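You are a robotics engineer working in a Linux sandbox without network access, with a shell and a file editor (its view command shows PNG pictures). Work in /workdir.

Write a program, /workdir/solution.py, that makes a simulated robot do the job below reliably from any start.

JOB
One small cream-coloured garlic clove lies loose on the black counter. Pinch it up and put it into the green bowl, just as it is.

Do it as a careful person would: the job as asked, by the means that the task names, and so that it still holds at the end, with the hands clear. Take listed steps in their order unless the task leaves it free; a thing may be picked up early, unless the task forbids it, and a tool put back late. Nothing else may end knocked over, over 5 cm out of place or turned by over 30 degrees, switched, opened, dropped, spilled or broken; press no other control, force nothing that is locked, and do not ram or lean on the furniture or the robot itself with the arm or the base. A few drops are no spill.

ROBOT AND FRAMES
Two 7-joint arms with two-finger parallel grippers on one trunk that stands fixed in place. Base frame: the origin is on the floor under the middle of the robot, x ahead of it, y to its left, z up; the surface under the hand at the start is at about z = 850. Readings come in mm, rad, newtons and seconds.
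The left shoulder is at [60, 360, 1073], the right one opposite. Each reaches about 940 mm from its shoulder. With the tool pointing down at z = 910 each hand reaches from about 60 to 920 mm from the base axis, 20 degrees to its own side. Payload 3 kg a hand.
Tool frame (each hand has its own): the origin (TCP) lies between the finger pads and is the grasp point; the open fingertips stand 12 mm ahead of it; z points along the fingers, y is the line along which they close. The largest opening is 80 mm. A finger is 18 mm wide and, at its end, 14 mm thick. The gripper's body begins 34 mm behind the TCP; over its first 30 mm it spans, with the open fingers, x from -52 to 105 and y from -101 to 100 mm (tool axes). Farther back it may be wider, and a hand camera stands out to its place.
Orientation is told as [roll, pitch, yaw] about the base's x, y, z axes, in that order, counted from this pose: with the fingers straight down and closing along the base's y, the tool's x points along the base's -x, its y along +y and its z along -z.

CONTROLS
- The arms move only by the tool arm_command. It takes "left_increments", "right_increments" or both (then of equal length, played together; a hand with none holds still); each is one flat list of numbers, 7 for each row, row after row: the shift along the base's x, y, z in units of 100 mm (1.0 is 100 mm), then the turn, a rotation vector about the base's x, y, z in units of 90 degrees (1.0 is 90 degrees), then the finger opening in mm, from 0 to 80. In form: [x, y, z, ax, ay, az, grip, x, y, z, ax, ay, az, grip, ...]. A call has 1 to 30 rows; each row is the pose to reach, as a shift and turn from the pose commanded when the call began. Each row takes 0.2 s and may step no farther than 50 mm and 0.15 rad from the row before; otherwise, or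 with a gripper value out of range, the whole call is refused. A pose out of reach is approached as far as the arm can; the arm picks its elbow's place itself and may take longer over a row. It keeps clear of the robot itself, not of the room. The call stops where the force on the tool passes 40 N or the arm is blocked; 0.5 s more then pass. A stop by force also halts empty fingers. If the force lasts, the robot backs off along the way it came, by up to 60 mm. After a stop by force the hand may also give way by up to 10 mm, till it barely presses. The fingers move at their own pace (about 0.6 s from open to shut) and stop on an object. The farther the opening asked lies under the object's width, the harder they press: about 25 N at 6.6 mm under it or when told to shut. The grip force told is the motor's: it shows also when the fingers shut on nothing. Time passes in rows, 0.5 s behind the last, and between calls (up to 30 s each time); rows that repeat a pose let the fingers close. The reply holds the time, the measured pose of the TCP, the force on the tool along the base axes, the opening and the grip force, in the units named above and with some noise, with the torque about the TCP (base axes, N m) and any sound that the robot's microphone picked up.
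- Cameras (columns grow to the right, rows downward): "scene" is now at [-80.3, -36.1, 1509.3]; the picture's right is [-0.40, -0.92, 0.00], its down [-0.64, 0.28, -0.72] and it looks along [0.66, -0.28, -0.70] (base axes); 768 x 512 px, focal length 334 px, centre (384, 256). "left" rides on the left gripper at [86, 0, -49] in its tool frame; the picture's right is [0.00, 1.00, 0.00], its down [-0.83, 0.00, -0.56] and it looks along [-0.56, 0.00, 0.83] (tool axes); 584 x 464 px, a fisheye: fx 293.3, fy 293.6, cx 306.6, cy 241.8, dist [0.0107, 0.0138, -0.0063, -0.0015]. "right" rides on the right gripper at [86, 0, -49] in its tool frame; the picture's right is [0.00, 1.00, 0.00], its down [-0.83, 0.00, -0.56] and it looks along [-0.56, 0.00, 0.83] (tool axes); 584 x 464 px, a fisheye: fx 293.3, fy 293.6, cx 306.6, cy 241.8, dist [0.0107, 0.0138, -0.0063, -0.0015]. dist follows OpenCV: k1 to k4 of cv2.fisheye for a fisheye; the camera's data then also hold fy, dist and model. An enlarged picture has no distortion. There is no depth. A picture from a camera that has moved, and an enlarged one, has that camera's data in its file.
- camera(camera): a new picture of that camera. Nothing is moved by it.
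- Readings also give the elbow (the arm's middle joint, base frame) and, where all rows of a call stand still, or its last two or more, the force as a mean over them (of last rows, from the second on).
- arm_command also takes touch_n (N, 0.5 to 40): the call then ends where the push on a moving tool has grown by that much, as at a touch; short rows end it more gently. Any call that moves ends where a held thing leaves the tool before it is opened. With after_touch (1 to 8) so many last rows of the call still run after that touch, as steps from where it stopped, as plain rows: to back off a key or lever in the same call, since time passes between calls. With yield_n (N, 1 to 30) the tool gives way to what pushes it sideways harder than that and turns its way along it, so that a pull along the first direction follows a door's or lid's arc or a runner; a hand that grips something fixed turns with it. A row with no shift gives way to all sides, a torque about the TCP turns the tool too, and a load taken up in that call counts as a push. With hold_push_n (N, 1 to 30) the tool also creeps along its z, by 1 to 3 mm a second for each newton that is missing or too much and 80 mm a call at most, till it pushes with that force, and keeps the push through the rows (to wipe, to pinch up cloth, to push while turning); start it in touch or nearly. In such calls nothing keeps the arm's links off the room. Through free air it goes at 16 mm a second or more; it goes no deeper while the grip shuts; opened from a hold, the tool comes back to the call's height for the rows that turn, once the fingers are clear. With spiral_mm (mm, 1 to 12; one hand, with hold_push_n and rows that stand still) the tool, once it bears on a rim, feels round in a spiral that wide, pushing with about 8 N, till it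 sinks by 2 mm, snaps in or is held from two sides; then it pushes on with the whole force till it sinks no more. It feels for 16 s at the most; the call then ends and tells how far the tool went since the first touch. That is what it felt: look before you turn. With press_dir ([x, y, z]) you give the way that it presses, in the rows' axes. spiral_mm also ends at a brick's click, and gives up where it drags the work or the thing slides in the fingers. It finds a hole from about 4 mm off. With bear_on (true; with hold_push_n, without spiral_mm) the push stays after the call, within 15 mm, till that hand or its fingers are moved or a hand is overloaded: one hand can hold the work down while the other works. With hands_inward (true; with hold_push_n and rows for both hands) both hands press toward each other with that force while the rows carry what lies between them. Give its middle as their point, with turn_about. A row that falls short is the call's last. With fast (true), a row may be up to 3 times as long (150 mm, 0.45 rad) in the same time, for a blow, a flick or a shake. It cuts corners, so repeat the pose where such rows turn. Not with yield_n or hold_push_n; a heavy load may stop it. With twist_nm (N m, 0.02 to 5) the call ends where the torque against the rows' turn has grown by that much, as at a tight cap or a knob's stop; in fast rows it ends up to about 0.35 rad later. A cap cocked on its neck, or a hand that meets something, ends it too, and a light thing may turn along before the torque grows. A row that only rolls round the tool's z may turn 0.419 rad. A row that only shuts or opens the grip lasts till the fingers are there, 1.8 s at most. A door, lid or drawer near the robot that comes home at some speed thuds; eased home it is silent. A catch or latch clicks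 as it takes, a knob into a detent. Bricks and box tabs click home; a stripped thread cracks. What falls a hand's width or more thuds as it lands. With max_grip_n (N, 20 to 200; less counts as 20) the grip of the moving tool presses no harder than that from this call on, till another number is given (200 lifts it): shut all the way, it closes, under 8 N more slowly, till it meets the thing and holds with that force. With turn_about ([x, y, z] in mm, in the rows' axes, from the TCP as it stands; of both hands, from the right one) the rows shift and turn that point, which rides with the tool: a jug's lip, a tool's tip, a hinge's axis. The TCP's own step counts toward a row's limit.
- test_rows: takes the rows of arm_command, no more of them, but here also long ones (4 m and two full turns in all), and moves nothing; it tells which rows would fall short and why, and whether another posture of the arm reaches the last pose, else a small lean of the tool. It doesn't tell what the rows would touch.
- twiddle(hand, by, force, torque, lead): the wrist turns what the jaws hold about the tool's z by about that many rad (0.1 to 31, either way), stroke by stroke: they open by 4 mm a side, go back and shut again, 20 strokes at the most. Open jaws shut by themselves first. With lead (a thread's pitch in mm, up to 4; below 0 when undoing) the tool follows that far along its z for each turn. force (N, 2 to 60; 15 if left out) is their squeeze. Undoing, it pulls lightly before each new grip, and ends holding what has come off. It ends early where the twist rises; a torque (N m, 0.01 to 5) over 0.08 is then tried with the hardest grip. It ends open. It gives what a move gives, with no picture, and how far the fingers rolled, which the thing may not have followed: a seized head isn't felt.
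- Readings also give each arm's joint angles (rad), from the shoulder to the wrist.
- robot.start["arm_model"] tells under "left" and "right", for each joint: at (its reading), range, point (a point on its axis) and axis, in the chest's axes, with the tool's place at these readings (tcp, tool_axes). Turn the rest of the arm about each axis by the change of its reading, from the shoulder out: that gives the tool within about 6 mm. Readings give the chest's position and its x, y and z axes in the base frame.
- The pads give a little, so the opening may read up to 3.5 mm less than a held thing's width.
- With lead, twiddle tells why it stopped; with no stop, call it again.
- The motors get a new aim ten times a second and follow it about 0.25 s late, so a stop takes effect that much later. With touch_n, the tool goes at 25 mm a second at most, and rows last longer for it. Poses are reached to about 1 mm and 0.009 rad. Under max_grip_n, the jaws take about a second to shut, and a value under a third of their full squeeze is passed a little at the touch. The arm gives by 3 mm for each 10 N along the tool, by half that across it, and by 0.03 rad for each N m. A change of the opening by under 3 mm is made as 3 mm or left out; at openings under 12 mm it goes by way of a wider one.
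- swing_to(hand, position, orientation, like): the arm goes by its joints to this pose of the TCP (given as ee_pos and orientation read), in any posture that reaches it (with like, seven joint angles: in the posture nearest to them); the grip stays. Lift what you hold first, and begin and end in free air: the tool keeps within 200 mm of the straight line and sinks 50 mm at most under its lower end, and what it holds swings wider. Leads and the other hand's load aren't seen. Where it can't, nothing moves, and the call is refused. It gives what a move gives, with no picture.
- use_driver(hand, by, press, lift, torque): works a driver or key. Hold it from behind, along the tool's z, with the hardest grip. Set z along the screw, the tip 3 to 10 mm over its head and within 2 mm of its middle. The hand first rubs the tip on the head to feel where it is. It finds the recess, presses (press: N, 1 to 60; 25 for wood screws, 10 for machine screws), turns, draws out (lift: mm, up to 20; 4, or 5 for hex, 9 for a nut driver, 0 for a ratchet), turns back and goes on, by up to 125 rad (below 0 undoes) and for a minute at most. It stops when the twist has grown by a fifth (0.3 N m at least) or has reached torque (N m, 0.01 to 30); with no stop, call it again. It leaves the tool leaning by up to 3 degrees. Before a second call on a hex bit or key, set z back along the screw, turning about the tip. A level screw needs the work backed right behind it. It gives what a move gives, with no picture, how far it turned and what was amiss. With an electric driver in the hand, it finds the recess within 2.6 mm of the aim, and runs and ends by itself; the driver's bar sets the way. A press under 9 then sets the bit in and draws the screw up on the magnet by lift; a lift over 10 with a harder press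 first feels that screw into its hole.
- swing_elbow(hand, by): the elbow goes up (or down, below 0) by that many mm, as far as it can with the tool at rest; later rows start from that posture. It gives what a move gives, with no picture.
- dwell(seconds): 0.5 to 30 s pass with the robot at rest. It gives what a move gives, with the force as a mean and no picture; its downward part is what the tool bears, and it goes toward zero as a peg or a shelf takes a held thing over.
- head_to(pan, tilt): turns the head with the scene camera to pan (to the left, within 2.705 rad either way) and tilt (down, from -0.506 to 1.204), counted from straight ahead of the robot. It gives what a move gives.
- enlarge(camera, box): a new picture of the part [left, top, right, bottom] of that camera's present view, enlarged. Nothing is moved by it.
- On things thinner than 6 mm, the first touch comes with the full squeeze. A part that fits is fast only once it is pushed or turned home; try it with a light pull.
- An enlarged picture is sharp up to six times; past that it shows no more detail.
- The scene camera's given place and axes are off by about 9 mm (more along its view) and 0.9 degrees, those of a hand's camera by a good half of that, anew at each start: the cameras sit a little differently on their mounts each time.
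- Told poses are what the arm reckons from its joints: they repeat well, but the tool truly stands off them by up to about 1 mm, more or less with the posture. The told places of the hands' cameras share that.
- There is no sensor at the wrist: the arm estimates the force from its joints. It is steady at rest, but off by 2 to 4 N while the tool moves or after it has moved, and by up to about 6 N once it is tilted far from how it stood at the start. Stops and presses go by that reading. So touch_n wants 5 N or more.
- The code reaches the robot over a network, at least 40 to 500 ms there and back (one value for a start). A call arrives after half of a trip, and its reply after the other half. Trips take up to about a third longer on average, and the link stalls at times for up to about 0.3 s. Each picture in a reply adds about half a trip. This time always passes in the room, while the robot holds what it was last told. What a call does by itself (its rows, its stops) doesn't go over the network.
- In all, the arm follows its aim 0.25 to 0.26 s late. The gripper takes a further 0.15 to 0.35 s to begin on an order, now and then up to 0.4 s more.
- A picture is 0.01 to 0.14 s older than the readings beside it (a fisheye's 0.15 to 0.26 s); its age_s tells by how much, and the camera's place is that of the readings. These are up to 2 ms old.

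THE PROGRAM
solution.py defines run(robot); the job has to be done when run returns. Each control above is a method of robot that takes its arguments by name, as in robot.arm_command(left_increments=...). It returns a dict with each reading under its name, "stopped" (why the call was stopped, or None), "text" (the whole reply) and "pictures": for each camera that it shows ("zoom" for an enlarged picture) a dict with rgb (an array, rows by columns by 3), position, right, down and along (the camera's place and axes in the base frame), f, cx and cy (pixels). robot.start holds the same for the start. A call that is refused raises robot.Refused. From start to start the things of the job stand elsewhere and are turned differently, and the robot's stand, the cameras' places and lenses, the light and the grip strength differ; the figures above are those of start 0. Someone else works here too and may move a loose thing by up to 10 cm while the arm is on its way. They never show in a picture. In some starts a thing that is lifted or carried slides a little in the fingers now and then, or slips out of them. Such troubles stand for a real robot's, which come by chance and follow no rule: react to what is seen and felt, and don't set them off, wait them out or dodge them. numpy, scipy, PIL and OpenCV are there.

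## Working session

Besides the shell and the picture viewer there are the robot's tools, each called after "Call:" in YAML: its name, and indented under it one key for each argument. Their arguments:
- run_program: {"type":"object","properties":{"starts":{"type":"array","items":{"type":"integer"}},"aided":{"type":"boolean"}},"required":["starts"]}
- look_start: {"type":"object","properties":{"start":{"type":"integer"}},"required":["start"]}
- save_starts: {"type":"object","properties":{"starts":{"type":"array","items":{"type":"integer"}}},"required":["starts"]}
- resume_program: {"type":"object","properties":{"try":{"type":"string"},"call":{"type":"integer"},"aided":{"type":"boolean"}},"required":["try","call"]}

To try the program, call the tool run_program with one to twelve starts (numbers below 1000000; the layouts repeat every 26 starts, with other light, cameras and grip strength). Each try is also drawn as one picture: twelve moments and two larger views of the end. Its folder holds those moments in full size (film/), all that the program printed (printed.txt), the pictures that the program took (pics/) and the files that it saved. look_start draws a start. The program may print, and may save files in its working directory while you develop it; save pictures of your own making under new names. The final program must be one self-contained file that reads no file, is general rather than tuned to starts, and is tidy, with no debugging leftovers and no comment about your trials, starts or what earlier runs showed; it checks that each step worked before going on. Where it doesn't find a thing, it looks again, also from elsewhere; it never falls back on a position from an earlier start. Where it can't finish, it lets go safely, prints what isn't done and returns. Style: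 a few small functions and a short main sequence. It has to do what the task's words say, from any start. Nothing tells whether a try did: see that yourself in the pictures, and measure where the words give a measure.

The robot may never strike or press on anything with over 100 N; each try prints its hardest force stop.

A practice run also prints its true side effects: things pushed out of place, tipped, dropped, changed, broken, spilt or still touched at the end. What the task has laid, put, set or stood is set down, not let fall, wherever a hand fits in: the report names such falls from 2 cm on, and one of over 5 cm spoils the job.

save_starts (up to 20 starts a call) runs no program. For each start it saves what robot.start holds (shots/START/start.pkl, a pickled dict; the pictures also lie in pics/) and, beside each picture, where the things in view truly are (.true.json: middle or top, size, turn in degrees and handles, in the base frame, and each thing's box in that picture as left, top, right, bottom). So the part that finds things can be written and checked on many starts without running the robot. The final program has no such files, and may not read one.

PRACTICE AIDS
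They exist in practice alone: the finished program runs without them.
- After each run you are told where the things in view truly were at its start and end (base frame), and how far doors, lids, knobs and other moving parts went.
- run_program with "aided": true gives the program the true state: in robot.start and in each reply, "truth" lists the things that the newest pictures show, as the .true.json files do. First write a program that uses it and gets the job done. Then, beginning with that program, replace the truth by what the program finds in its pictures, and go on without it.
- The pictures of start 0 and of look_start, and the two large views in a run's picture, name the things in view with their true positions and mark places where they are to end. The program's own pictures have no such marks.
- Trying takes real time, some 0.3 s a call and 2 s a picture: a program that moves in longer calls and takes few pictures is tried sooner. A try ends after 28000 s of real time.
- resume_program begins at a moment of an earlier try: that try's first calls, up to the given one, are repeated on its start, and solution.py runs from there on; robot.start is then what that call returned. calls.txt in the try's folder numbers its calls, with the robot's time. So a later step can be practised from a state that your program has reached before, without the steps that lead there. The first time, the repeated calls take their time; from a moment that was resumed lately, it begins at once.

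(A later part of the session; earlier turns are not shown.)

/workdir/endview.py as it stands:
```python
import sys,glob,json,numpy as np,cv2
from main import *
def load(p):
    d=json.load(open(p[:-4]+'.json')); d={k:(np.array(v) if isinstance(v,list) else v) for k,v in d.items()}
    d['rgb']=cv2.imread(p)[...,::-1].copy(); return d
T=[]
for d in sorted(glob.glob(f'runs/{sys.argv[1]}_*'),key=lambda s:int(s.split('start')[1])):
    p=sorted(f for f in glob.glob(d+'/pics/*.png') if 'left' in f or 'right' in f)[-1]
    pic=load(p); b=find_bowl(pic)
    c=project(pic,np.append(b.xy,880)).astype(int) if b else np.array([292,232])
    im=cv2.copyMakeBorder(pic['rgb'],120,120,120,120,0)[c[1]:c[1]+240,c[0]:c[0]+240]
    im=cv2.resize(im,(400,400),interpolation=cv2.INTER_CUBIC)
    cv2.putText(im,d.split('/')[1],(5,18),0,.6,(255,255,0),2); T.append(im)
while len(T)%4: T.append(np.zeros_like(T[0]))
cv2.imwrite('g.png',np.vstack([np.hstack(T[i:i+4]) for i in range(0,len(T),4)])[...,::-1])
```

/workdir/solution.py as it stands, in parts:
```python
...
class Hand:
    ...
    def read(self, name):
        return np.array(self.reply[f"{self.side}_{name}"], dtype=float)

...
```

View /workdir/g.png

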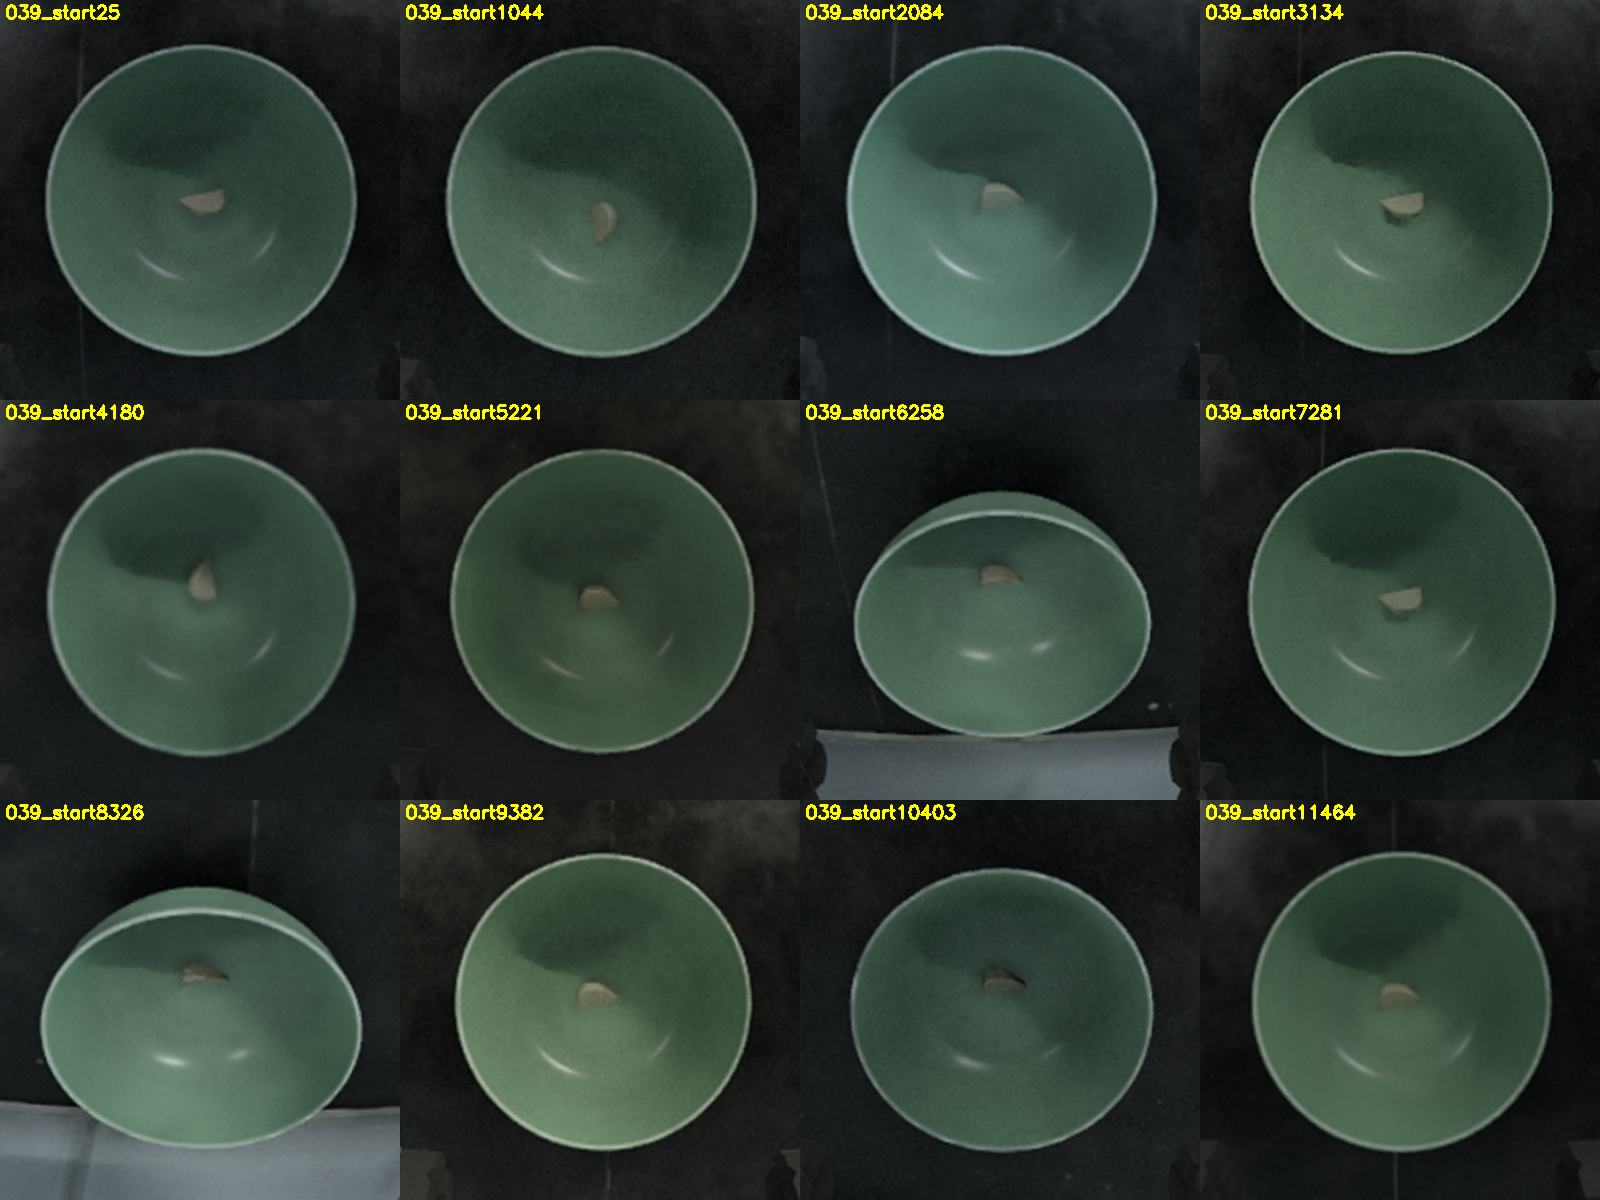

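```bash
cd /workdir && cat solution.py
```

```text
"""Pinch a loose garlic clove off the counter and set it down in the green bowl."""
from collections import namedtuple
from contextlib import suppress
from itertools import product

import cv2
import numpy as np
from scipy.optimize import least_squares
from scipy.spatial import cKDTree
from scipy.spatial.transform import Rotation

# Lengths are in mm, angles in rad and forces in N. Places of an arm are those of the left one.
COUNTER_Z = 850.0
WORK_AREA = np.array([[230.0, -600.0], [850.0, 600.0]])
UP = np.array([0.0, 0.0, 1.0])
SHOULDER = np.array([60.0, 360.0])
PARK = np.array([450.0, 450.0, 1200.0])
HEAD_VIEWS = [(0.0, 0.85), (0.4, 0.85), (-0.4, 0.85)]
SEARCH_PLACES = np.array([(440, 0), (440, -180), (620, -150), (640, 60), (640, 280), (440, 220)])
ATTEMPTS = 10

# The hand, in its tool frame.
TIP_AHEAD = 12.0
TIP_HALF_WIDTH = 9.0
BODY_BEHIND = 34.0
CAMERA_AT = np.array([86.0, 0.0, -49.0])
CAMERA_TILT = 0.59
METAL_TIP = np.array([[8.7, 9.0, 12.0], [8.7, 13.7, 12.0], [8.7, 13.7, -1.0], [8.7, 9.0, -1.0]])
FINGER_BOXES = [((-9, 0, -7), (9, 14, 12)), ((-11, 9, -34), (11, 27, -7))]
BODY_BOXES = [((-21, -101, -60), (21, 101, -34)), ((-30, -101, -115), (30, 101, -60)),
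              ((-54, -16, -83), (-30, 16, -46)), ((72, -16, -90), (110, 16, -48)),
              ((30, -6, -100), (80, 6, -70))]
GRIP_STEP = 3.0
YAWS = np.radians(np.arange(-175, 176, 5))
LEANS = (0.0, 0.2, -0.2, 0.4, -0.4, 0.6, 0.8)

Bowl = namedtuple("Bowl", "xy radius height")
Clove = namedtuple("Clove", "xy footprint")
Pose = namedtuple("Pose", "position yaw lean roll", defaults=[0.0, 0.0, 0.0])
Grasp = namedtuple("Grasp", "above down opening")


class Setback(Exception):
    """A step of the job didn't work."""


def check(worked, otherwise):
    if not worked:
        raise Setback(otherwise)


def distance(a, b):
    return np.linalg.norm(a - b, axis=-1)


# ---------------------------------------------------------------- camera geometry

def camera_axes(pic):
    return np.array([pic["right"], pic["down"], pic["along"]])


def bend(pic, angle):
    """How far from the picture's centre, in focal lengths, a ray that far off the axis shows."""
    if pic.get("model") != "fisheye":
        return np.tan(np.minimum(angle, 1.5))
    return angle * np.polyval([*pic["dist"][::-1], 1.0], angle ** 2)


def project(pic, points):
    """The pixels at which points of the base frame show."""
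    local = (points - pic["position"]) @ camera_axes(pic).T
    off = np.hypot(local[..., 0], local[..., 1]) + 1e-9
    flat = local[..., :2] * (bend(pic, np.arctan2(off, local[..., 2])) / off)[..., None]
    return flat * [pic["f"], pic.get("fy", pic["f"])] + [pic["cx"], pic["cy"]]


def rays(pic, pixels):
    """The unit vectors of the base frame along which these pixels look."""
    flat = (pixels - np.array([pic["cx"], pic["cy"]])) / [pic["f"], pic.get("fy", pic["f"])]
    off = np.linalg.norm(flat, axis=-1, keepdims=True) + 1e-9
    angles = np.linspace(0.0, 1.5, 1500)
    angle = np.interp(off, bend(pic, angles), angles)
    return np.concatenate([flat / off * np.sin(angle), np.cos(angle)], axis=-1) @ camera_axes(pic)


def top_view(pic, low, high, height, grain=1.0):
    """The picture laid flat at a height over the counter: the colour and the x, y of each cell."""
    xy = np.moveaxis(np.mgrid[low[0]:high[0]:grain, low[1]:high[1]:grain], 0, -1)
    pixels = project(pic, np.insert(xy, 2, COUNTER_Z + height, axis=-1)).astype(np.float32)
    return cv2.remap(pic["rgb"], pixels, None, cv2.INTER_LINEAR), xy


# ---------------------------------------------------------------- finding things

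def disc(width):
    return cv2.getStructuringElement(cv2.MORPH_ELLIPSE, (int(width) | 1,) * 2)


def green_mask(rgb):
    """The bowl's pixels, with its paler rim and without its dim glow on the counter."""
    smooth = cv2.GaussianBlur(rgb.astype(np.float32), (0, 0), 1.0)
    red, green, blue = np.moveaxis(np.log(smooth + 12.0), -1, 0)
    tint = np.minimum(green - (red + blue) / 2, green - red + 0.05)
    glaze = ((tint > 0.135) & (smooth[..., 1] > 30)).astype(np.uint8)
    glaze = cv2.morphologyEx(glaze, cv2.MORPH_OPEN, disc(3))
    rim = (tint > 0.075) & (smooth[..., 1] > 55) & (cv2.dilate(glaze, disc(9)) > 0)
    return cv2.morphologyEx(glaze | rim, cv2.MORPH_CLOSE, disc(5))


def green_outline(pic):
    """The downward rays that graze the largest green thing in a picture."""
    outlines, _ = cv2.findContours(green_mask(pic["rgb"]), cv2.RETR_EXTERNAL, cv2.CHAIN_APPROX_NONE)
    outline = max(outlines, key=cv2.contourArea, default=None)
    if outline is None or cv2.contourArea(outline) < 400:
        return np.empty((0, 3))
    sight = rays(pic, cv2.convexHull(outline)[:, 0].astype(float))
    return sight[sight[:, 2] < -0.05]


def crossings(pic, sight, top):
    """Where rays cross the levels from the counter up to `top`."""
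    drop = COUNTER_Z + np.linspace(0.0, top, 18)[:, None] - pic["position"][2]
    return pic["position"] + (drop / sight[:, 2])[..., None] * sight


def outside_wall(bowl, points):
    """How far sideways points lie outside the bowl's rounded wall."""
    share = np.clip((points[..., 2] - COUNTER_Z) / bowl.height, 0.0, 1.0)
    return distance(points[..., :2], bowl.xy) - bowl.radius * (1.0 - 0.45 * (1.0 - share) ** 2.3)


def misses(bowl, pic, sight):
    """How far each ray passes outside the bowl."""
    return outside_wall(bowl, crossings(pic, sight, bowl.height)).min(axis=0)


def find_bowl(pic):
    """A round bowl, nearly as high as its radius, fitted to the green outline, or None."""
    sight = green_outline(pic)
    if len(sight) < 10:
        return None

    def shaped(params):
        return Bowl(params[:2], params[2], 0.9 * params[2])

    rim = crossings(pic, sight, 60.0)[-1, :, :2]
    middle, radius = cv2.minEnclosingCircle(rim.astype(np.float32))
    params = np.array([*middle, np.clip(radius, 50.0, 100.0)])
    for scale in (6.0, 1.5):
        fit = least_squares(lambda p: misses(shaped(p), pic, sight), params,
                            loss="cauchy", f_scale=scale)
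        params = fit.x
    return shaped(params) if 45 < params[2] < 110 and np.median(np.abs(fit.fun)) < 3.0 else None


def bowl_has_moved(pic, bowl):
    """Whether green shows below the camera where the bowl shouldn't be."""
    sight = green_outline(pic)
    return np.sum(misses(bowl, pic, sight[sight[:, 2] < -0.5]) > 12) > 3


def bowl_hides(pic, bowl, clove):
    """Whether the bowl stands between the camera and a part of the clove."""
    sight = np.insert(clove.footprint, 2, COUNTER_Z, axis=1) - pic["position"]
    return misses(bowl, pic, sight).min() < 2


def find_cloves(pic, low, high, grain=1.0):
    """The pale, clove-sized spots with dark counter round them, the most clove-like first."""
    rgb, xy = top_view(pic, low, high, 3.0, grain)
    grey = cv2.GaussianBlur(rgb.mean(axis=2).astype(np.float32), (0, 0), 0.8)
    grey[cv2.dilate(green_mask(rgb), disc(3 / grain)) > 0] = np.percentile(grey, 25)
    window = np.ones((int(41 / grain),) * 2, np.uint8)
    relief = cv2.morphologyEx(grey, cv2.MORPH_TOPHAT, window)
    pale = (relief > 20) & (relief > 0.33 * cv2.dilate(relief, window))
    _, labels, stats, _ = cv2.connectedComponentsWithStats(pale.astype(np.uint8))
    areas = stats[:, cv2.CC_STAT_AREA] * grain ** 2
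    found = []
    for label in np.flatnonzero((areas > 120) & (areas < 750)):
        spot = labels == label
        apart = cv2.distanceTransform((~spot).astype(np.uint8), cv2.DIST_L2, 3) * grain
        contrast = np.median(grey[spot]) / (np.percentile(grey[(apart > 3) & (apart < 8)], 92) + 5)
        width, length = sorted(cv2.minAreaRect(xy[spot].astype(np.float32))[1])
        colour = rgb[spot].mean(axis=0)
        saturation = np.ptp(colour) / colour.max()
        if width > 8 and 17 < length < 46 and contrast > 1.4 and saturation < 0.35:
            oddness = abs(np.log(areas[label] / 320)) + 1 / contrast
            found.append((oddness, Clove(xy[spot].mean(axis=0), xy[spot])))
    return [clove for _, clove in sorted(found, key=lambda entry: entry[0])]


def find_clove_near(pic, xy, reach, grain=1.0):
    """The most clove-like spot of the work area within `reach` of a place, or None."""
    for clove in find_cloves(pic, xy - reach - 25, xy + reach + 25, grain):
        if distance(clove.xy, xy) < reach and np.all(clove.xy == np.clip(clove.xy, *WORK_AREA)):
            return clove
    return None


def find_clutter(pic, xy):
    """The places round xy that are taken by pale things wider than a clove."""
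    rgb, cells = top_view(pic, xy - 85, xy + 85, 0.0, 2.0)
    grey = cv2.GaussianBlur(rgb.mean(axis=2), (0, 0), 1.0)
    pale = (grey > 1.5 * np.percentile(grey, 25) + 18) & (green_mask(rgb) == 0)
    return cells[cv2.morphologyEx(pale.astype(np.uint8), cv2.MORPH_OPEN, disc(11)) > 0]


def clove_lies_in(pic, bowl):
    """Whether a clove-sized spot on the bowl's floor is cream instead of green."""
    rgb, xy = top_view(pic, bowl.xy - bowl.radius, bowl.xy + bowl.radius, 12.0)
    red, green, _ = np.moveaxis(np.log(cv2.GaussianBlur(rgb, (0, 0), 1.0) + 12.0), -1, 0)
    floor = distance(xy, bowl.xy) < 0.65 * bowl.radius
    cream = floor & (green - red < 0.5 * np.median((green - red)[floor]))
    return cv2.morphologyEx(cream.astype(np.uint8), cv2.MORPH_OPEN, disc(7)).sum() > 120


def match_fingertip(pic, corners):
    """How well a finger's metal tip is found near where it should show, and the ray to its end."""
    grey = np.where(green_mask(pic["rgb"]), 25, pic["rgb"].mean(axis=2)).astype(np.float32)
    pixels = project(pic, corners)
    left, top = np.floor(pixels.min(axis=0)).astype(int) - 8
    right, bottom = np.ceil(pixels.max(axis=0)).astype(int) + [8, -4]
    model = np.zeros((bottom - top, right - left), np.float32)
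    cv2.fillConvexPoly(model, np.round((pixels - [left, top]) * 16).astype(np.int32), 1.0, shift=4)
    slack = 40
    area = grey[top - slack:bottom + slack, left - slack:right + slack]
    _, score, _, best = cv2.minMaxLoc(cv2.matchTemplate(area, model, cv2.TM_CCOEFF_NORMED))
    return score, rays(pic, pixels[:2].mean(axis=0) + best - slack)


# ---------------------------------------------------------------- the hand

def tool_axes(yaw, lean, roll=0.0):
    """Fingers down, leant about their closing line (over 0: the camera rises), then turned."""
    return Rotation.from_euler("ZYX", [yaw, lean, roll]).as_matrix() @ np.diag([-1.0, 1.0, -1.0])


def between(start, end, share):
    return Pose(*(a + share * (b - a) for a, b in zip(start, end)))


def raised(pose, by):
    return pose._replace(position=pose.position + by * UP)


class Hand:
    """One arm with its gripper and its camera."""

    def __init__(self, robot, side):
        self.robot, self.side, self.reply = robot, side, robot.start
        self.mirror = np.array([1.0, 1.0 if side == "left" else -1.0, 1.0])
        self.shoulder = SHOULDER * self.mirror[:2]
        self.opening = 80.0
        self.tips_seen = {}
        self.dead_ends = 0

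    def read(self, name):
        return np.array(self.reply[f"{self.side}_{name}"], dtype=float)

    @property
    def pose(self):
        return Pose(self.read("ee_pos"), *self.read("orientation")[::-1])

    @property
    def axes(self):
        return tool_axes(*self.pose[1:])

    def rows(self, poses):
        rows = []
        for pose in poses:
            shift = pose.position - self.pose.position
            turn = Rotation.from_matrix(tool_axes(*pose[1:]) @ self.axes.T).as_rotvec()
            rows += [*shift / 100, *turn / (np.pi / 2), self.opening]
        return {f"{self.side}_increments": [float(value) for value in rows]}

    def reaches(self, *poses):
        """Whether the arm can go straight from each of these poses to the next."""
        legs = zip([self.pose, *poses], poses)
        way = [between(start, end, share) for start, end in legs for share in (0.25, 0.5, 0.75, 1)]
        return "fall short" not in self.robot.test_rows(**self.rows(way))["text"]

    def move(self, pose, step=40.0, **options):
        """Go straight to a pose, by `step` a row. Tells whether the hand got there."""
        turn = np.abs(np.subtract(pose[1:], self.pose[1:])).sum()
        count = int(max(distance(pose.position, self.pose.position) / step, turn / 0.13)) + 1
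        if count > 30 or turn > 2.8:
            halfway = between(self.pose, pose, 0.5)
            return self.move(halfway, step, **options) and self.move(pose, step, **options)
        way = [between(self.pose, pose, (row + 1) / count) for row in range(count)]
        self.reply = self.robot.arm_command(**self.rows(way), **options)
        return not self.reply["stopped"] and distance(self.pose.position, pose.position) < 6

    def land(self, pose, doubt):
        """Sink till a touch, slowly within `doubt` of a pose. Tells how far over it that came."""
        if self.move(raised(pose, doubt), step=5, touch_n=7):
            self.move(raised(pose, -doubt - 3), step=0.75, touch_n=5)
        return self.pose.position[2] - pose.position[2]

    def grip(self, opening):
        self.opening = float(np.clip(opening, 0.0, 80.0))
        row = {f"{self.side}_increments": [0.0] * 6 + [self.opening]}
        self.reply = self.robot.arm_command(**row, max_grip_n=20)

    def squeeze(self):
        """How far something between the pads keeps them from the opening asked."""
        return self.read("finger_gap") - self.opening

    def holds(self):
        return self.squeeze() > 1.0 and self.read("gripper_force") > 3.0

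    def look(self):
        """A picture of the hand's camera. Open fingertips in it tell where the camera sits."""
        pic = self.robot.camera(camera=self.side)["pictures"][self.side]
        position, axes = self.pose.position, self.axes
        for finger in (-1, 1) if self.opening > 60 else ():
            corners = (METAL_TIP + [0, self.read("finger_gap") / 2, 0]) * [1, finger, 1]
            score, ray = match_fingertip(pic, position + corners @ axes.T)
            if score > self.tips_seen.get(finger, [0.88])[0]:
                from_camera = corners[:2].mean(axis=0) + (position - pic["position"]) @ axes
                self.tips_seen[finger] = (score, from_camera, ray @ axes)
        return self.corrected(pic)

    def zoom(self, pic, xy):
        """An enlarged picture of the counter round a place in `pic`."""
        middle = project(pic, np.append(xy, COUNTER_Z))
        middle = np.clip(middle, 60, np.array(pic["rgb"].shape[1::-1]) - 60)
        box = [int(value) for value in (*(middle - 60), *(middle + 60))]
        return self.corrected(self.robot.enlarge(camera=self.side, box=box)["pictures"]["zoom"])

    def corrected(self, pic):
        """The picture with its camera shifted so that the rays to the fingertips meet them."""
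        weight, pull = 0.002 * np.eye(3), np.zeros(3)
        for _, from_camera, ray in self.tips_seen.values():
            across = np.eye(3) - np.outer(ray, ray)
            weight, pull = weight + across, pull + across @ from_camera
        return dict(pic, position=pic["position"] + self.axes @ np.linalg.solve(weight, pull))

    def look_down_at(self, xy, height):
        """A picture of a place from straight above, or from nearer the robot if that is too far."""
        for lean in (CAMERA_TILT, CAMERA_TILT / 2, 0.0):
            camera = np.append(xy, COUNTER_Z) - height * tool_axes(0, lean - CAMERA_TILT)[:, 2]
            pose = Pose(camera - tool_axes(0, lean) @ CAMERA_AT, 0.0, lean)
            pose.position[2] = max(pose.position[2], COUNTER_Z + 110)
            if self.reaches(pose):
                break
        self.move(pose)
        return self.look()

    def dead_end(self, why):
        """A setback that gives the other hand its turn and makes this one less choosy."""
        self.dead_ends += 1
        return Setback(why)

    def park(self):
        """Stand aside. If the arm's posture leaves no straight way, rise and swing there."""
        place = PARK * self.mirror
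        if not self.move(Pose(place)):
            self.move(raised(self.pose, 120))
            with suppress(self.robot.Refused):
                self.reply = self.robot.swing_to(
                    hand=self.side, position=place.tolist(), orientation=[0.0, 0.0, 0.0],
                    like=list(self.robot.start[f"{self.side}_joint angles"]))


# ---------------------------------------------------------------- planning

def box_points(boxes):
    edges = [[np.linspace(a, b, int((b - a) / 8) + 2) for a, b in zip(*box)] for box in boxes]
    return np.array([point for box in edges for point in product(*box)])


FINGER_POINTS, BODY_POINTS = box_points(FINGER_BOXES), box_points(BODY_BOXES)


def swept_points(grasp, top):
    """The points lower than `top` that the hand passes on its way down to a grasp."""
    finger = FINGER_POINTS + [0, grasp.opening / 2, 0]
    points = np.concatenate([finger, finger * [1, -1, 1], BODY_POINTS])
    points = points @ tool_axes(grasp.down.yaw, grasp.down.lean).T
    points = points[points[:, 2] + grasp.down.position[2] < COUNTER_Z + top]
    way = points + np.linspace(grasp.down.position, grasp.above.position, 9)[:, None]
    return way[way[..., 2] < COUNTER_Z + top]


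def clearance(grasp, bowl):
    """The least room between the hand and the bowl."""
    way = swept_points(grasp, bowl.height + 15)
    return np.maximum(outside_wall(bowl, way), way[:, 2] - COUNTER_Z - bowl.height).min()


def heading(yaw):
    """The level directions of the hand: ahead, and along the closing line."""
    return np.array([[np.cos(yaw), np.sin(yaw)], [-np.sin(yaw), np.cos(yaw)]])


def unsteadiness(clove, yaw, lean):
    """How poor a pinch is. Upright it is best end to end, leaning side to side, and never askew."""
    long_axis = np.linalg.svd(clove.footprint - clove.xy, full_matrices=False)[2][0]
    skew = np.arctan2(*np.abs(heading(yaw) @ long_axis))
    end_to_end = (skew / 0.26) ** 2 + 5 * lean ** 2
    side_to_side = ((np.pi / 2 - skew) / 0.26) ** 2 + 4 * (abs(lean) - 0.5) ** 2 + 1.2
    return min(end_to_end, side_to_side)


def make_grasp(clove, yaw, lean, bowl):
    """Fingertips on the counter, with the pads' lowest parts facing the clove's longest section.

    The opening lets the pads meet the clove at the end of a closing step, where they are slowest.
    """
    ahead, across = ((clove.footprint - clove.xy) @ heading(yaw).T).T
    section = max(np.arange(-6, 6.1, 0.5), key=lambda place: np.sum(np.abs(ahead - place) < 3))
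    aim = np.array([section, (across.min() + across.max()) / 2])
    axes = tool_axes(yaw, lean)
    low_part = axes @ [-0.8 * TIP_HALF_WIDTH * np.tanh(lean / 0.3), 0, TIP_AHEAD]
    height = TIP_AHEAD * np.cos(lean) + TIP_HALF_WIDTH * abs(np.sin(lean))
    down = np.append(clove.xy + aim @ heading(yaw) - low_part[:2], COUNTER_Z + height)
    above = down - axes[:, 2] * (bowl.height + 20) / np.cos(lean)
    return Grasp(Pose(above, yaw, lean), Pose(down, yaw, lean), np.ptp(across) + 4 * GRIP_STEP)


def plan_grasp(hand, clove, bowl, clutter, tried):
    """The steadiest grasp in reach that clears the things around, if possible a new one."""
    near_clutter, ranked = cKDTree(clutter), []
    for yaw, lean in product(YAWS, LEANS):
        cost = unsteadiness(clove, yaw, lean) + 0.1 * abs(yaw)
        cost += sum(max(0, 1.5 - 2 * abs(yaw - other.down.yaw)) for other in tried)
        grasp = make_grasp(clove, yaw, lean, bowl)
        room = clearance(grasp, bowl)
        free = near_clutter.query(swept_points(grasp, 44)[:, :2], distance_upper_bound=8)[0].min()
        if room > 2:
            ranked.append((cost + max(0, 12 - room) / 4 + max(0, 8 - free) / 2, grasp))
    for cost, grasp in sorted(ranked, key=lambda entry: entry[0]):
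        if cost > 4.5 + 2 * hand.dead_ends:
            break
        if hand.reaches(grasp.above, grasp.down, grasp.above, hand.pose):
            return grasp
    raise hand.dead_end("the hand finds no free way to the clove")


def choose_hand(hands, places):
    """The hand that has met fewer dead ends, or else the one that has to reach less far."""
    def reach(hand):
        return max((distance(xy, hand.shoulder) for xy in places), default=0)

    return min(hands, key=lambda hand: (hand.dead_ends, reach(hand)))


def plan_release(hand, bowl):
    """The pose in reach, near the bowl's middle, in which the gripper's body meets the rim."""
    inward = (hand.shoulder - bowl.xy) / distance(hand.shoulder, bowl.xy)
    level = COUNTER_Z + bowl.height - BODY_BEHIND
    for lean, shift in product((0.0, -0.1, -0.2), (0, 12, 24)):
        pose = Pose(np.append(bowl.xy + shift * inward, level), 0.0, lean)
        if hand.reaches(raised(pose, 66), pose):
            return pose
    raise hand.dead_end("the bowl is out of reach")


# ---------------------------------------------------------------- the steps of the job

def survey(robot):
    """The rough places of those of the clove and the bowl that the head's camera sees."""
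    seen = {}
    for pan, tilt in HEAD_VIEWS:
        robot.head_to(pan=pan, tilt=tilt)
        pic = robot.camera(camera="scene")["pictures"]["scene"]
        things = {"bowl": find_bowl(pic), "clove": next(iter(find_cloves(pic, *WORK_AREA)), None)}
        seen = {name: thing.xy for name, thing in things.items() if thing} | seen
        if len(seen) == 2:
            break
    return seen


def search(hand, name, seen, look, hints=()):
    """Home in on a thing from above: where it was last seen, at the hints, then elsewhere."""
    last_seen = [seen[name]] if name in seen else []
    for xy in [*last_seen, *hints, *SEARCH_PLACES * hand.mirror[:2]]:
        for _ in range(4):
            thing, pic = look(xy)
            if thing is None:
                break
            seen[name] = thing.xy
            if distance(thing.xy, xy) < 20:
                return thing, pic
            xy = thing.xy
    raise hand.dead_end(f"the {name} isn't found")


def locate_bowl(hand, seen):
    def look(xy):
        pic = hand.look_down_at(xy, 300)
        return find_bowl(pic), pic

    return search(hand, "bowl", seen, look)


def locate_clove(hand, bowl, seen):
    """The nearer a place is to the bowl, the farther out the camera goes, to see under the rim."""
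    def look(xy):
        outward = max(1.0, 2 * (bowl.radius + 30) / (distance(xy, bowl.xy) + 1) - 1)
        pic = hand.look_down_at(bowl.xy + (xy - bowl.xy) * outward, 200)
        return find_clove_near(pic, xy, 170), pic

    round_bowl = bowl.xy + bowl.radius * np.array([(0, 1), (1, 0), (0, -1), (-1, 0)])
    return search(hand, "clove", seen, look, round_bowl)


def hover_over_clove(hand, bowl, seen, tried):
    """Choose a grasp, go above it and make sure that nothing has moved meanwhile."""
    clove, pic = locate_clove(hand, bowl, seen)
    clove = find_clove_near(hand.zoom(pic, clove.xy), clove.xy, 10, grain=0.25) or clove
    check(not bowl_has_moved(pic, bowl), "the bowl has moved")
    grasp = plan_grasp(hand, clove, bowl, find_clutter(pic, clove.xy), tried)
    hand.opening = grasp.opening
    check(hand.move(grasp.above), "the hand didn't get above the clove")
    pic = hand.look()
    check(not bowl_has_moved(pic, bowl), "the bowl has moved")
    check(find_clove_near(pic, clove.xy, 6) or bowl_hides(pic, bowl, clove), "the clove has moved")
    return grasp


def close_gently(hand):
    """Close in small steps till the clove is held. Gives up if a finger climbs its sloping side."""
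    level = hand.pose.position[2]
    while hand.opening > 5 + GRIP_STEP:
        hand.grip(hand.opening - GRIP_STEP)
        if "pop" in hand.reply.get("heard", ""):
            print("A pop was heard: the clove's husk may have cracked.")
        if hand.reply["stopped"] or hand.pose.position[2] > level + 0.9:
            return False
        if hand.squeeze() > 2.4:
            return True
    return False


def keep_hold(hand):
    """Take up the slack if the clove has slid between the pads, and make sure it is still there."""
    if not hand.holds():
        hand.grip(hand.opening - GRIP_STEP)
    check(hand.holds(), "the clove has slipped out")


def pinch_up(hand, grasp):
    """Set the fingertips on the counter beside the clove, pinch it and lift it."""
    pinched = abs(hand.land(grasp.down, doubt=4)) < 3.5 and close_gently(hand)
    if not pinched:
        hand.grip(grasp.opening)
    check(hand.move(grasp.above, step=12), "the hand didn't rise from the counter")
    check(pinched, "the pinch didn't take the clove")
    keep_hold(hand)


def carry_over_bowl(hand, bowl, seen):
    """Bring the clove over the bowl, following it if it has moved. Gives the pose to let go in."""
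    for _ in range(4):
        release = plan_release(hand, bowl)
        check(hand.move(raised(release, 66), step=25), "the hand didn't get over the bowl")
        keep_hold(hand)
        aim, bowl = bowl.xy, find_bowl(hand.look()) or locate_bowl(hand, seen)[0]
        seen["bowl"] = bowl.xy
        if distance(bowl.xy, aim) < 10:
            return plan_release(hand, bowl)
    raise Setback("the bowl doesn't stay in place")


def let_go(hand):
    hand.grip(max(40, hand.opening + 15))
    hand.move(raised(hand.pose, 80), step=15)
    hand.grip(80)


def set_down(hand, release):
    """Lower the clove as deep as the hand goes into the bowl and let go there."""
    if abs(hand.land(release, doubt=8)) > 8:
        hand.move(raised(release, 66), step=15)
        raise Setback("the hand didn't meet the bowl's rim")
    let_go(hand)


def put_clove_in_bowl(hand, seen, tried):
    bowl, pic = locate_bowl(hand, seen)
    if tried and clove_lies_in(pic, bowl):
        return
    plan_release(hand, bowl)  # Only a hand that reaches the bowl takes the clove.
    tried.append(hover_over_clove(hand, bowl, seen, tried))
    pinch_up(hand, tried[-1])
    set_down(hand, carry_over_bowl(hand, bowl, seen))
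    bowl, pic = locate_bowl(hand, seen)
    check(clove_lies_in(pic, bowl), "the clove doesn't show in the bowl")


def recover(hand, tried):
    """Lay a clove that is still held back where it was taken, and open the hand."""
    if tried and hand.holds():
        hand.move(tried[-1].above, step=25)
        hand.land(tried[-1].down, doubt=4)
        let_go(hand)
    hand.grip(80)


def run(robot):
    hands = [Hand(robot, "left"), Hand(robot, "right")]
    seen, tried = {}, []
    outcome = "Not done: the clove has not been put into the green bowl."
    for _ in range(ATTEMPTS):
        for hand in hands:
            hand.park()
        seen |= survey(robot)
        hand = choose_hand(hands, seen.values())
        try:
            put_clove_in_bowl(hand, seen, tried)
            outcome = "Done: the clove lies in the green bowl."
            break
        except (Setback, robot.Refused) as trouble:
            print(f"Setback: {trouble}.")
            recover(hand, tried)
    hand.park()
    print(outcome)
```

Call:
run_program:
  starts: [20011,31416,42424,53535,64007,75113,86420,97531,123457,234568,345679,456790]

```text
start 20011: the program ran to its end; ended at 62 s after 38 calls; force stops 0; side effects: none; picture: runs/040_start20011/film.png
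truly, at the start (base frame, mm): bowl middle [707.0, -207.0, 884.0], turned 121.0 degrees; ramekin middle [480.0, 316.0, 873.0], turned -90.0 degrees; garlic husk middle [417.0, 78.0, 856.0], turned -90.0 degrees; garlic husk middle [417.0, 77.0, 853.0], turned -90.0 degrees
truly, at the end (base frame, mm): bowl middle [707.0, -207.0, 884.0], turned 121.0 degrees; ramekin middle [480.0, 316.0, 873.0], turned -90.0 degrees
Done: the clove lies in the green bowl.

start 31416: the program ran to its end; ended at 61 s after 43 calls; force stops 0; side effects: none; picture: runs/040_start31416/film.png
truly, at the start (base frame, mm): bowl middle [741.0, -126.0, 884.0], turned -41.0 degrees; ramekin middle [679.0, 330.0, 873.0], turned -90.0 degrees; garlic husk middle [417.0, 128.0, 856.0], turned -90.0 degrees
truly, at the end (base frame, mm): bowl middle [741.0, -126.0, 884.0], turned -41.0 degrees; ramekin middle [679.0, 330.0, 873.0], turned -90.0 degrees; mortar middle [548.0, -762.0, 895.0], turned -90.0 degrees
Done: the clove lies in the green bowl.

start 42424: the program ran to its end; ended at 52 s after 45 calls; force stops 0; side effects: none; picture: runs/040_start42424/film.png
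truly, at the start (base frame, mm): bowl middle [733.0, -31.0, 884.0], turned -127.0 degrees; ramekin middle [554.0, 280.0, 873.0], turned -90.0 degrees; garlic husk middle [417.0, 78.0, 856.0], turned -90.0 degrees; garlic husk middle [417.0, 77.0, 853.0], turned -90.0 degrees
truly, at the end (base frame, mm): bowl middle [734.0, -31.0, 884.0], turned -127.0 degrees; ramekin middle [554.0, 280.0, 873.0], turned -90.0 degrees
Done: the clove lies in the green bowl.

start 53535: the program ran to its end; ended at 50 s after 36 calls; force stops 0; side effects: none; picture: runs/040_start53535/film.png
truly, at the start (base frame, mm): bowl middle [406.0, -134.0, 884.0], turned -159.0 degrees; ramekin middle [480.0, 335.0, 873.0], turned -90.0 degrees
truly, at the end (base frame, mm): bowl middle [406.0, -134.0, 884.0], turned -159.0 degrees; ramekin middle [480.0, 335.0, 873.0], turned -90.0 degrees
truly, parts that move: left crockery cupboard door turns from 0 (shut) to 108 (open) degrees: 0 at the start, 0 to 0 on the way, 0 at the end
Done: the clove lies in the green bowl.

start 64007: the program ran to its end; ended at 53 s after 36 calls; force stops 0; side effects: none; picture: runs/040_start64007/film.png
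truly, at the start (base frame, mm): bowl middle [605.0, 77.0, 884.0], turned -139.0 degrees; ramekin middle [480.0, 461.0, 873.0], turned -90.0 degrees; garlic husk middle [417.0, 78.0, 856.0], turned -90.0 degrees; garlic husk middle [417.0, 77.0, 853.0], turned -90.0 degrees
truly, at the end (base frame, mm): bowl middle [605.0, 77.0, 884.0], turned -139.0 degrees; ramekin middle [480.0, 461.0, 873.0], turned -90.0 degrees
Done: the clove lies in the green bowl.

start 75113: the program ran to its end; ended at 68 s after 55 calls; force stops 0; side effects: none; picture: runs/040_start75113/film.png
truly, at the start (base frame, mm): bowl middle [470.0, -57.0, 884.0], turned -25.0 degrees; ramekin middle [526.0, 280.0, 873.0], turned -90.0 degrees
truly, at the end (base frame, mm): bowl middle [449.0, -4.0, 884.0], turned -25.0 degrees; ramekin middle [526.0, 280.0, 873.0], turned -90.0 degrees
Setback: the bowl has moved.
Done: the clove lies in the green bowl.

start 86420: the program ran to its end; ended at 50 s after 36 calls; force stops 0; side effects: none; picture: runs/040_start86420/film.png
truly, at the start (base frame, mm): bowl middle [457.0, -141.0, 884.0], turned 49.0 degrees; ramekin middle [602.0, 280.0, 873.0], turned -90.0 degrees; garlic husk middle [417.0, 78.0, 856.0], turned -90.0 degrees; garlic husk middle [417.0, 77.0, 853.0], turned -90.0 degrees
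truly, at the end (base frame, mm): bowl middle [457.0, -141.0, 884.0], turned 49.0 degrees; ramekin middle [602.0, 280.0, 873.0], turned -90.0 degrees
Done: the clove lies in the green bowl.

start 97531: the program ran to its end; ended at 54 s after 42 calls; force stops 0; side effects: none; picture: runs/040_start97531/film.png
truly, at the start (base frame, mm): bowl middle [696.0, -166.0, 884.0], turned 133.0 degrees; ramekin middle [644.0, 280.0, 873.0], turned -90.0 degrees; garlic husk middle [417.0, 78.0, 856.0], turned -90.0 degrees; garlic husk middle [417.0, 77.0, 853.0], turned -90.0 degrees
truly, at the end (base frame, mm): bowl middle [696.0, -166.0, 884.0], turned 133.0 degrees; ramekin middle [644.0, 280.0, 873.0], turned -90.0 degrees
Done: the clove lies in the green bowl.

start 123457: the program ran to its end; ended at 56 s after 36 calls; force stops 0; side effects: none; picture: runs/040_start123457/film.png
truly, at the start (base frame, mm): bowl middle [607.0, -165.0, 884.0], turned -13.0 degrees; garlic husk middle [417.0, 28.0, 856.0], turned -90.0 degrees; garlic husk middle [417.0, 27.0, 853.0], turned -90.0 degrees; ramekin middle [480.0, 381.0, 873.0], turned -90.0 degrees
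truly, at the end (base frame, mm): bowl middle [607.0, -166.0, 884.0], turned -13.0 degrees; ramekin middle [480.0, 381.0, 873.0], turned -90.0 degrees
Done: the clove lies in the green bowl.

start 234568: the program ran to its end; ended at 53 s after 36 calls; force stops 0; side effects: none; picture: runs/040_start234568/film.png
truly, at the start (base frame, mm): bowl middle [457.0, -141.0, 884.0], turned 49.0 degrees; ramekin middle [602.0, 280.0, 873.0], turned -90.0 degrees; garlic husk middle [417.0, 78.0, 856.0], turned -90.0 degrees; garlic husk middle [417.0, 77.0, 853.0], turned -90.0 degrees
truly, at the end (base frame, mm): bowl middle [457.0, -141.0, 884.0], turned 49.0 degrees; ramekin middle [602.0, 280.0, 873.0], turned -90.0 degrees
Done: the clove lies in the green bowl.

start 345679: the program ran to its end; ended at 49 s after 36 calls; force stops 0; side effects: none; picture: runs/040_start345679/film.png
truly, at the start (base frame, mm): bowl middle [607.0, -165.0, 884.0], turned -13.0 degrees; garlic husk middle [417.0, 28.0, 856.0], turned -90.0 degrees; garlic husk middle [417.0, 27.0, 853.0], turned -90.0 degrees; ramekin middle [480.0, 381.0, 873.0], turned -90.0 degrees
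truly, at the end (base frame, mm): bowl middle [607.0, -165.0, 884.0], turned -12.0 degrees; ramekin middle [480.0, 381.0, 873.0], turned -90.0 degrees
Done: the clove lies in the green bowl.

start 456790: the program ran to its end; ended at 49 s after 36 calls; force stops 0; side effects: none; picture: runs/040_start456790/film.png
truly, at the start (base frame, mm): bowl middle [457.0, -141.0, 884.0], turned 49.0 degrees; ramekin middle [602.0, 280.0, 873.0], turned -90.0 degrees; garlic husk middle [417.0, 78.0, 856.0], turned -90.0 degrees; garlic husk middle [417.0, 77.0, 853.0], turned -90.0 degrees
truly, at the end (base frame, mm): bowl middle [457.0, -142.0, 884.0], turned 49.0 degrees; ramekin middle [602.0, 280.0, 873.0], turned -90.0 degrees
Done: the clove lies in the green bowl.
```

```bash
cd /workdir && python3 endview.py 040 && cat runs/040_*/printed.txt | sort | uniq -c && cmp main.py solution.py && echo same
```

```text
     12 Done: the clove lies in the green bowl.
      1 Setback: the bowl has moved.
same
```

View /workdir/runs/040_start75113/film.png

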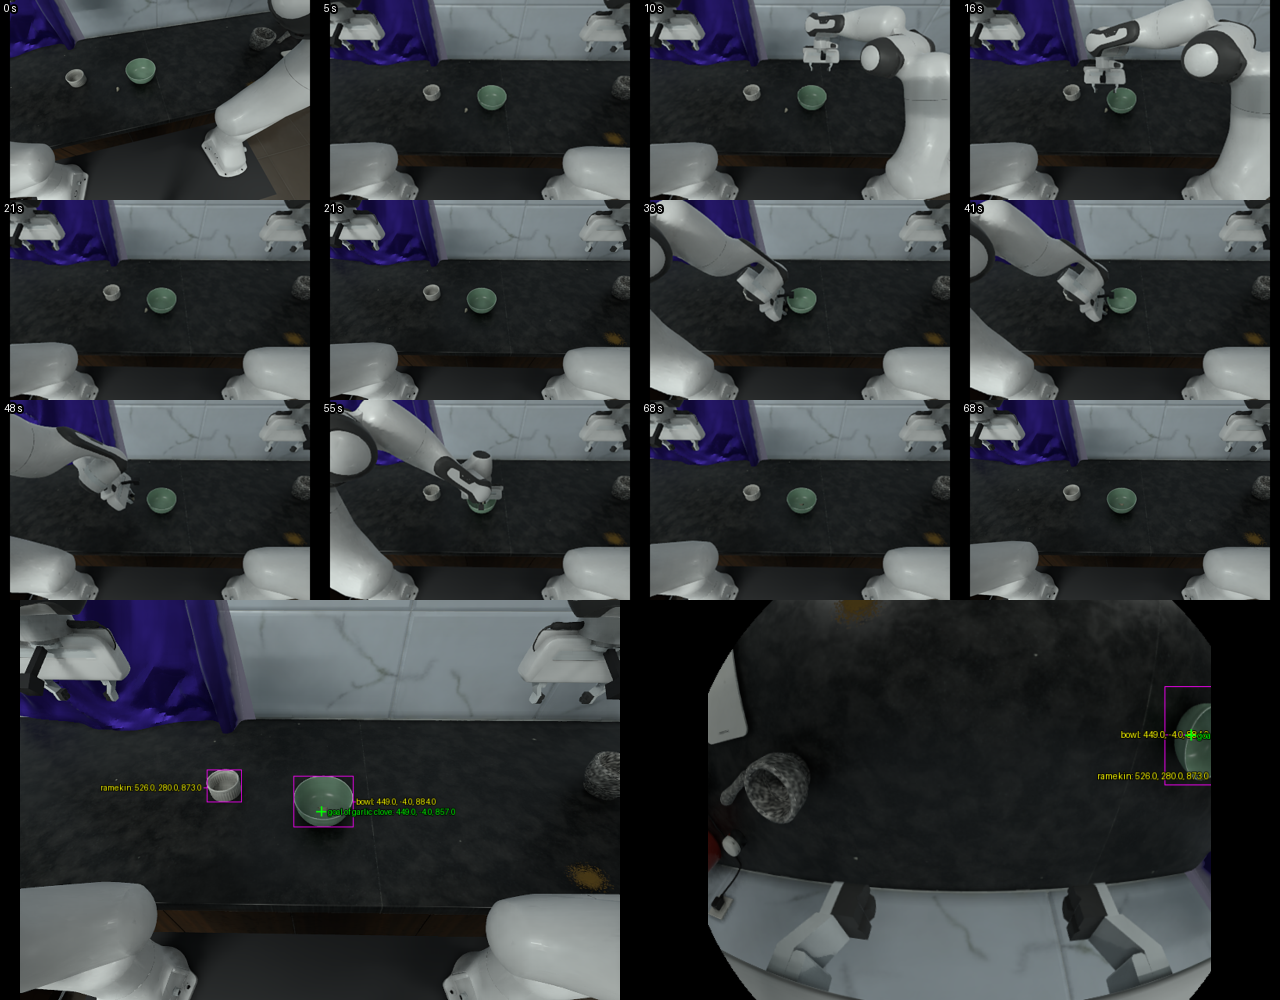

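View /workdir/g.png

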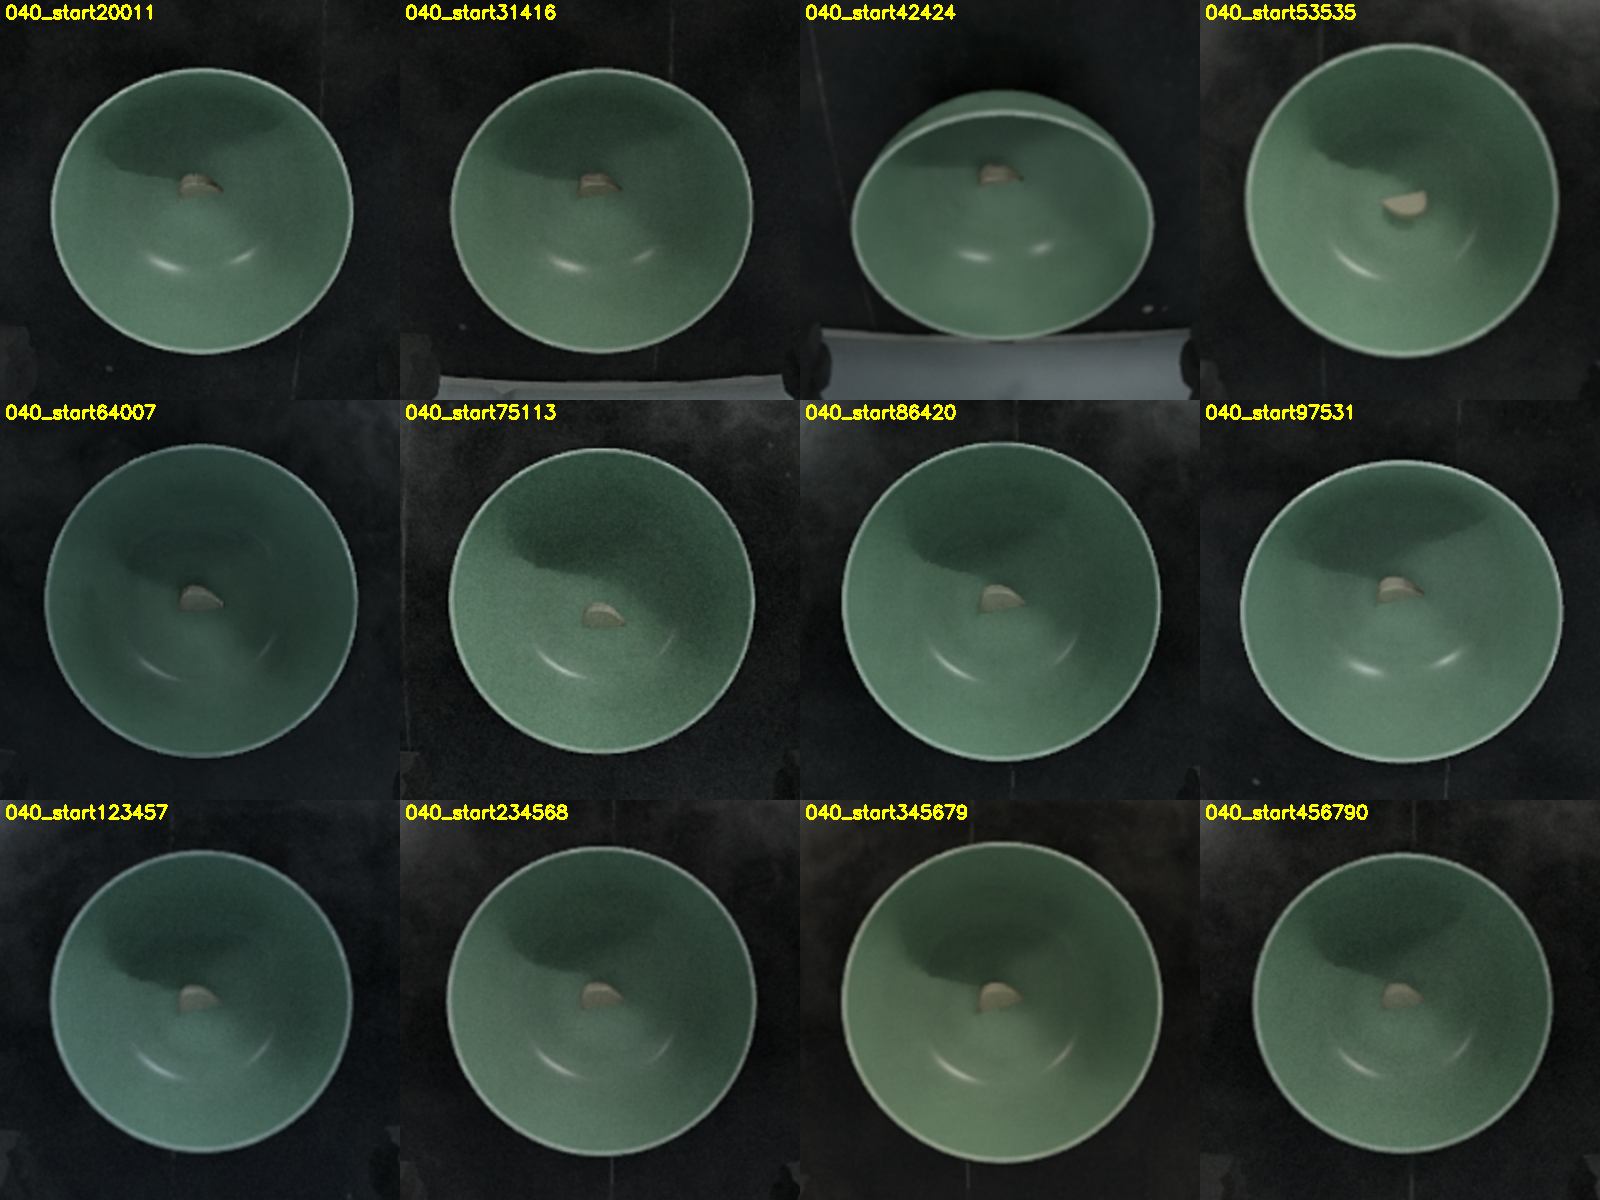

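```bash
cd /workdir && ls -d runs/03[89]_* runs/040_* | wc -l && grep -v '^Done' runs/03[89]_*/printed.txt runs/040_*/printed.txt; cat runs/03[89]_*/printed.txt runs/040_*/printed.txt | grep -c '^Done'; grep -n "open(\|truth\|imwrite\|pickle" solution.py; python3 -c "import ast;ast.parse(open('solution.py').read());print('parses')"
```

```text
36
runs/039_start2084/printed.txt:Setback: the bowl has moved.
runs/040_start75113/printed.txt:Setback: the bowl has moved.
36
parses
```

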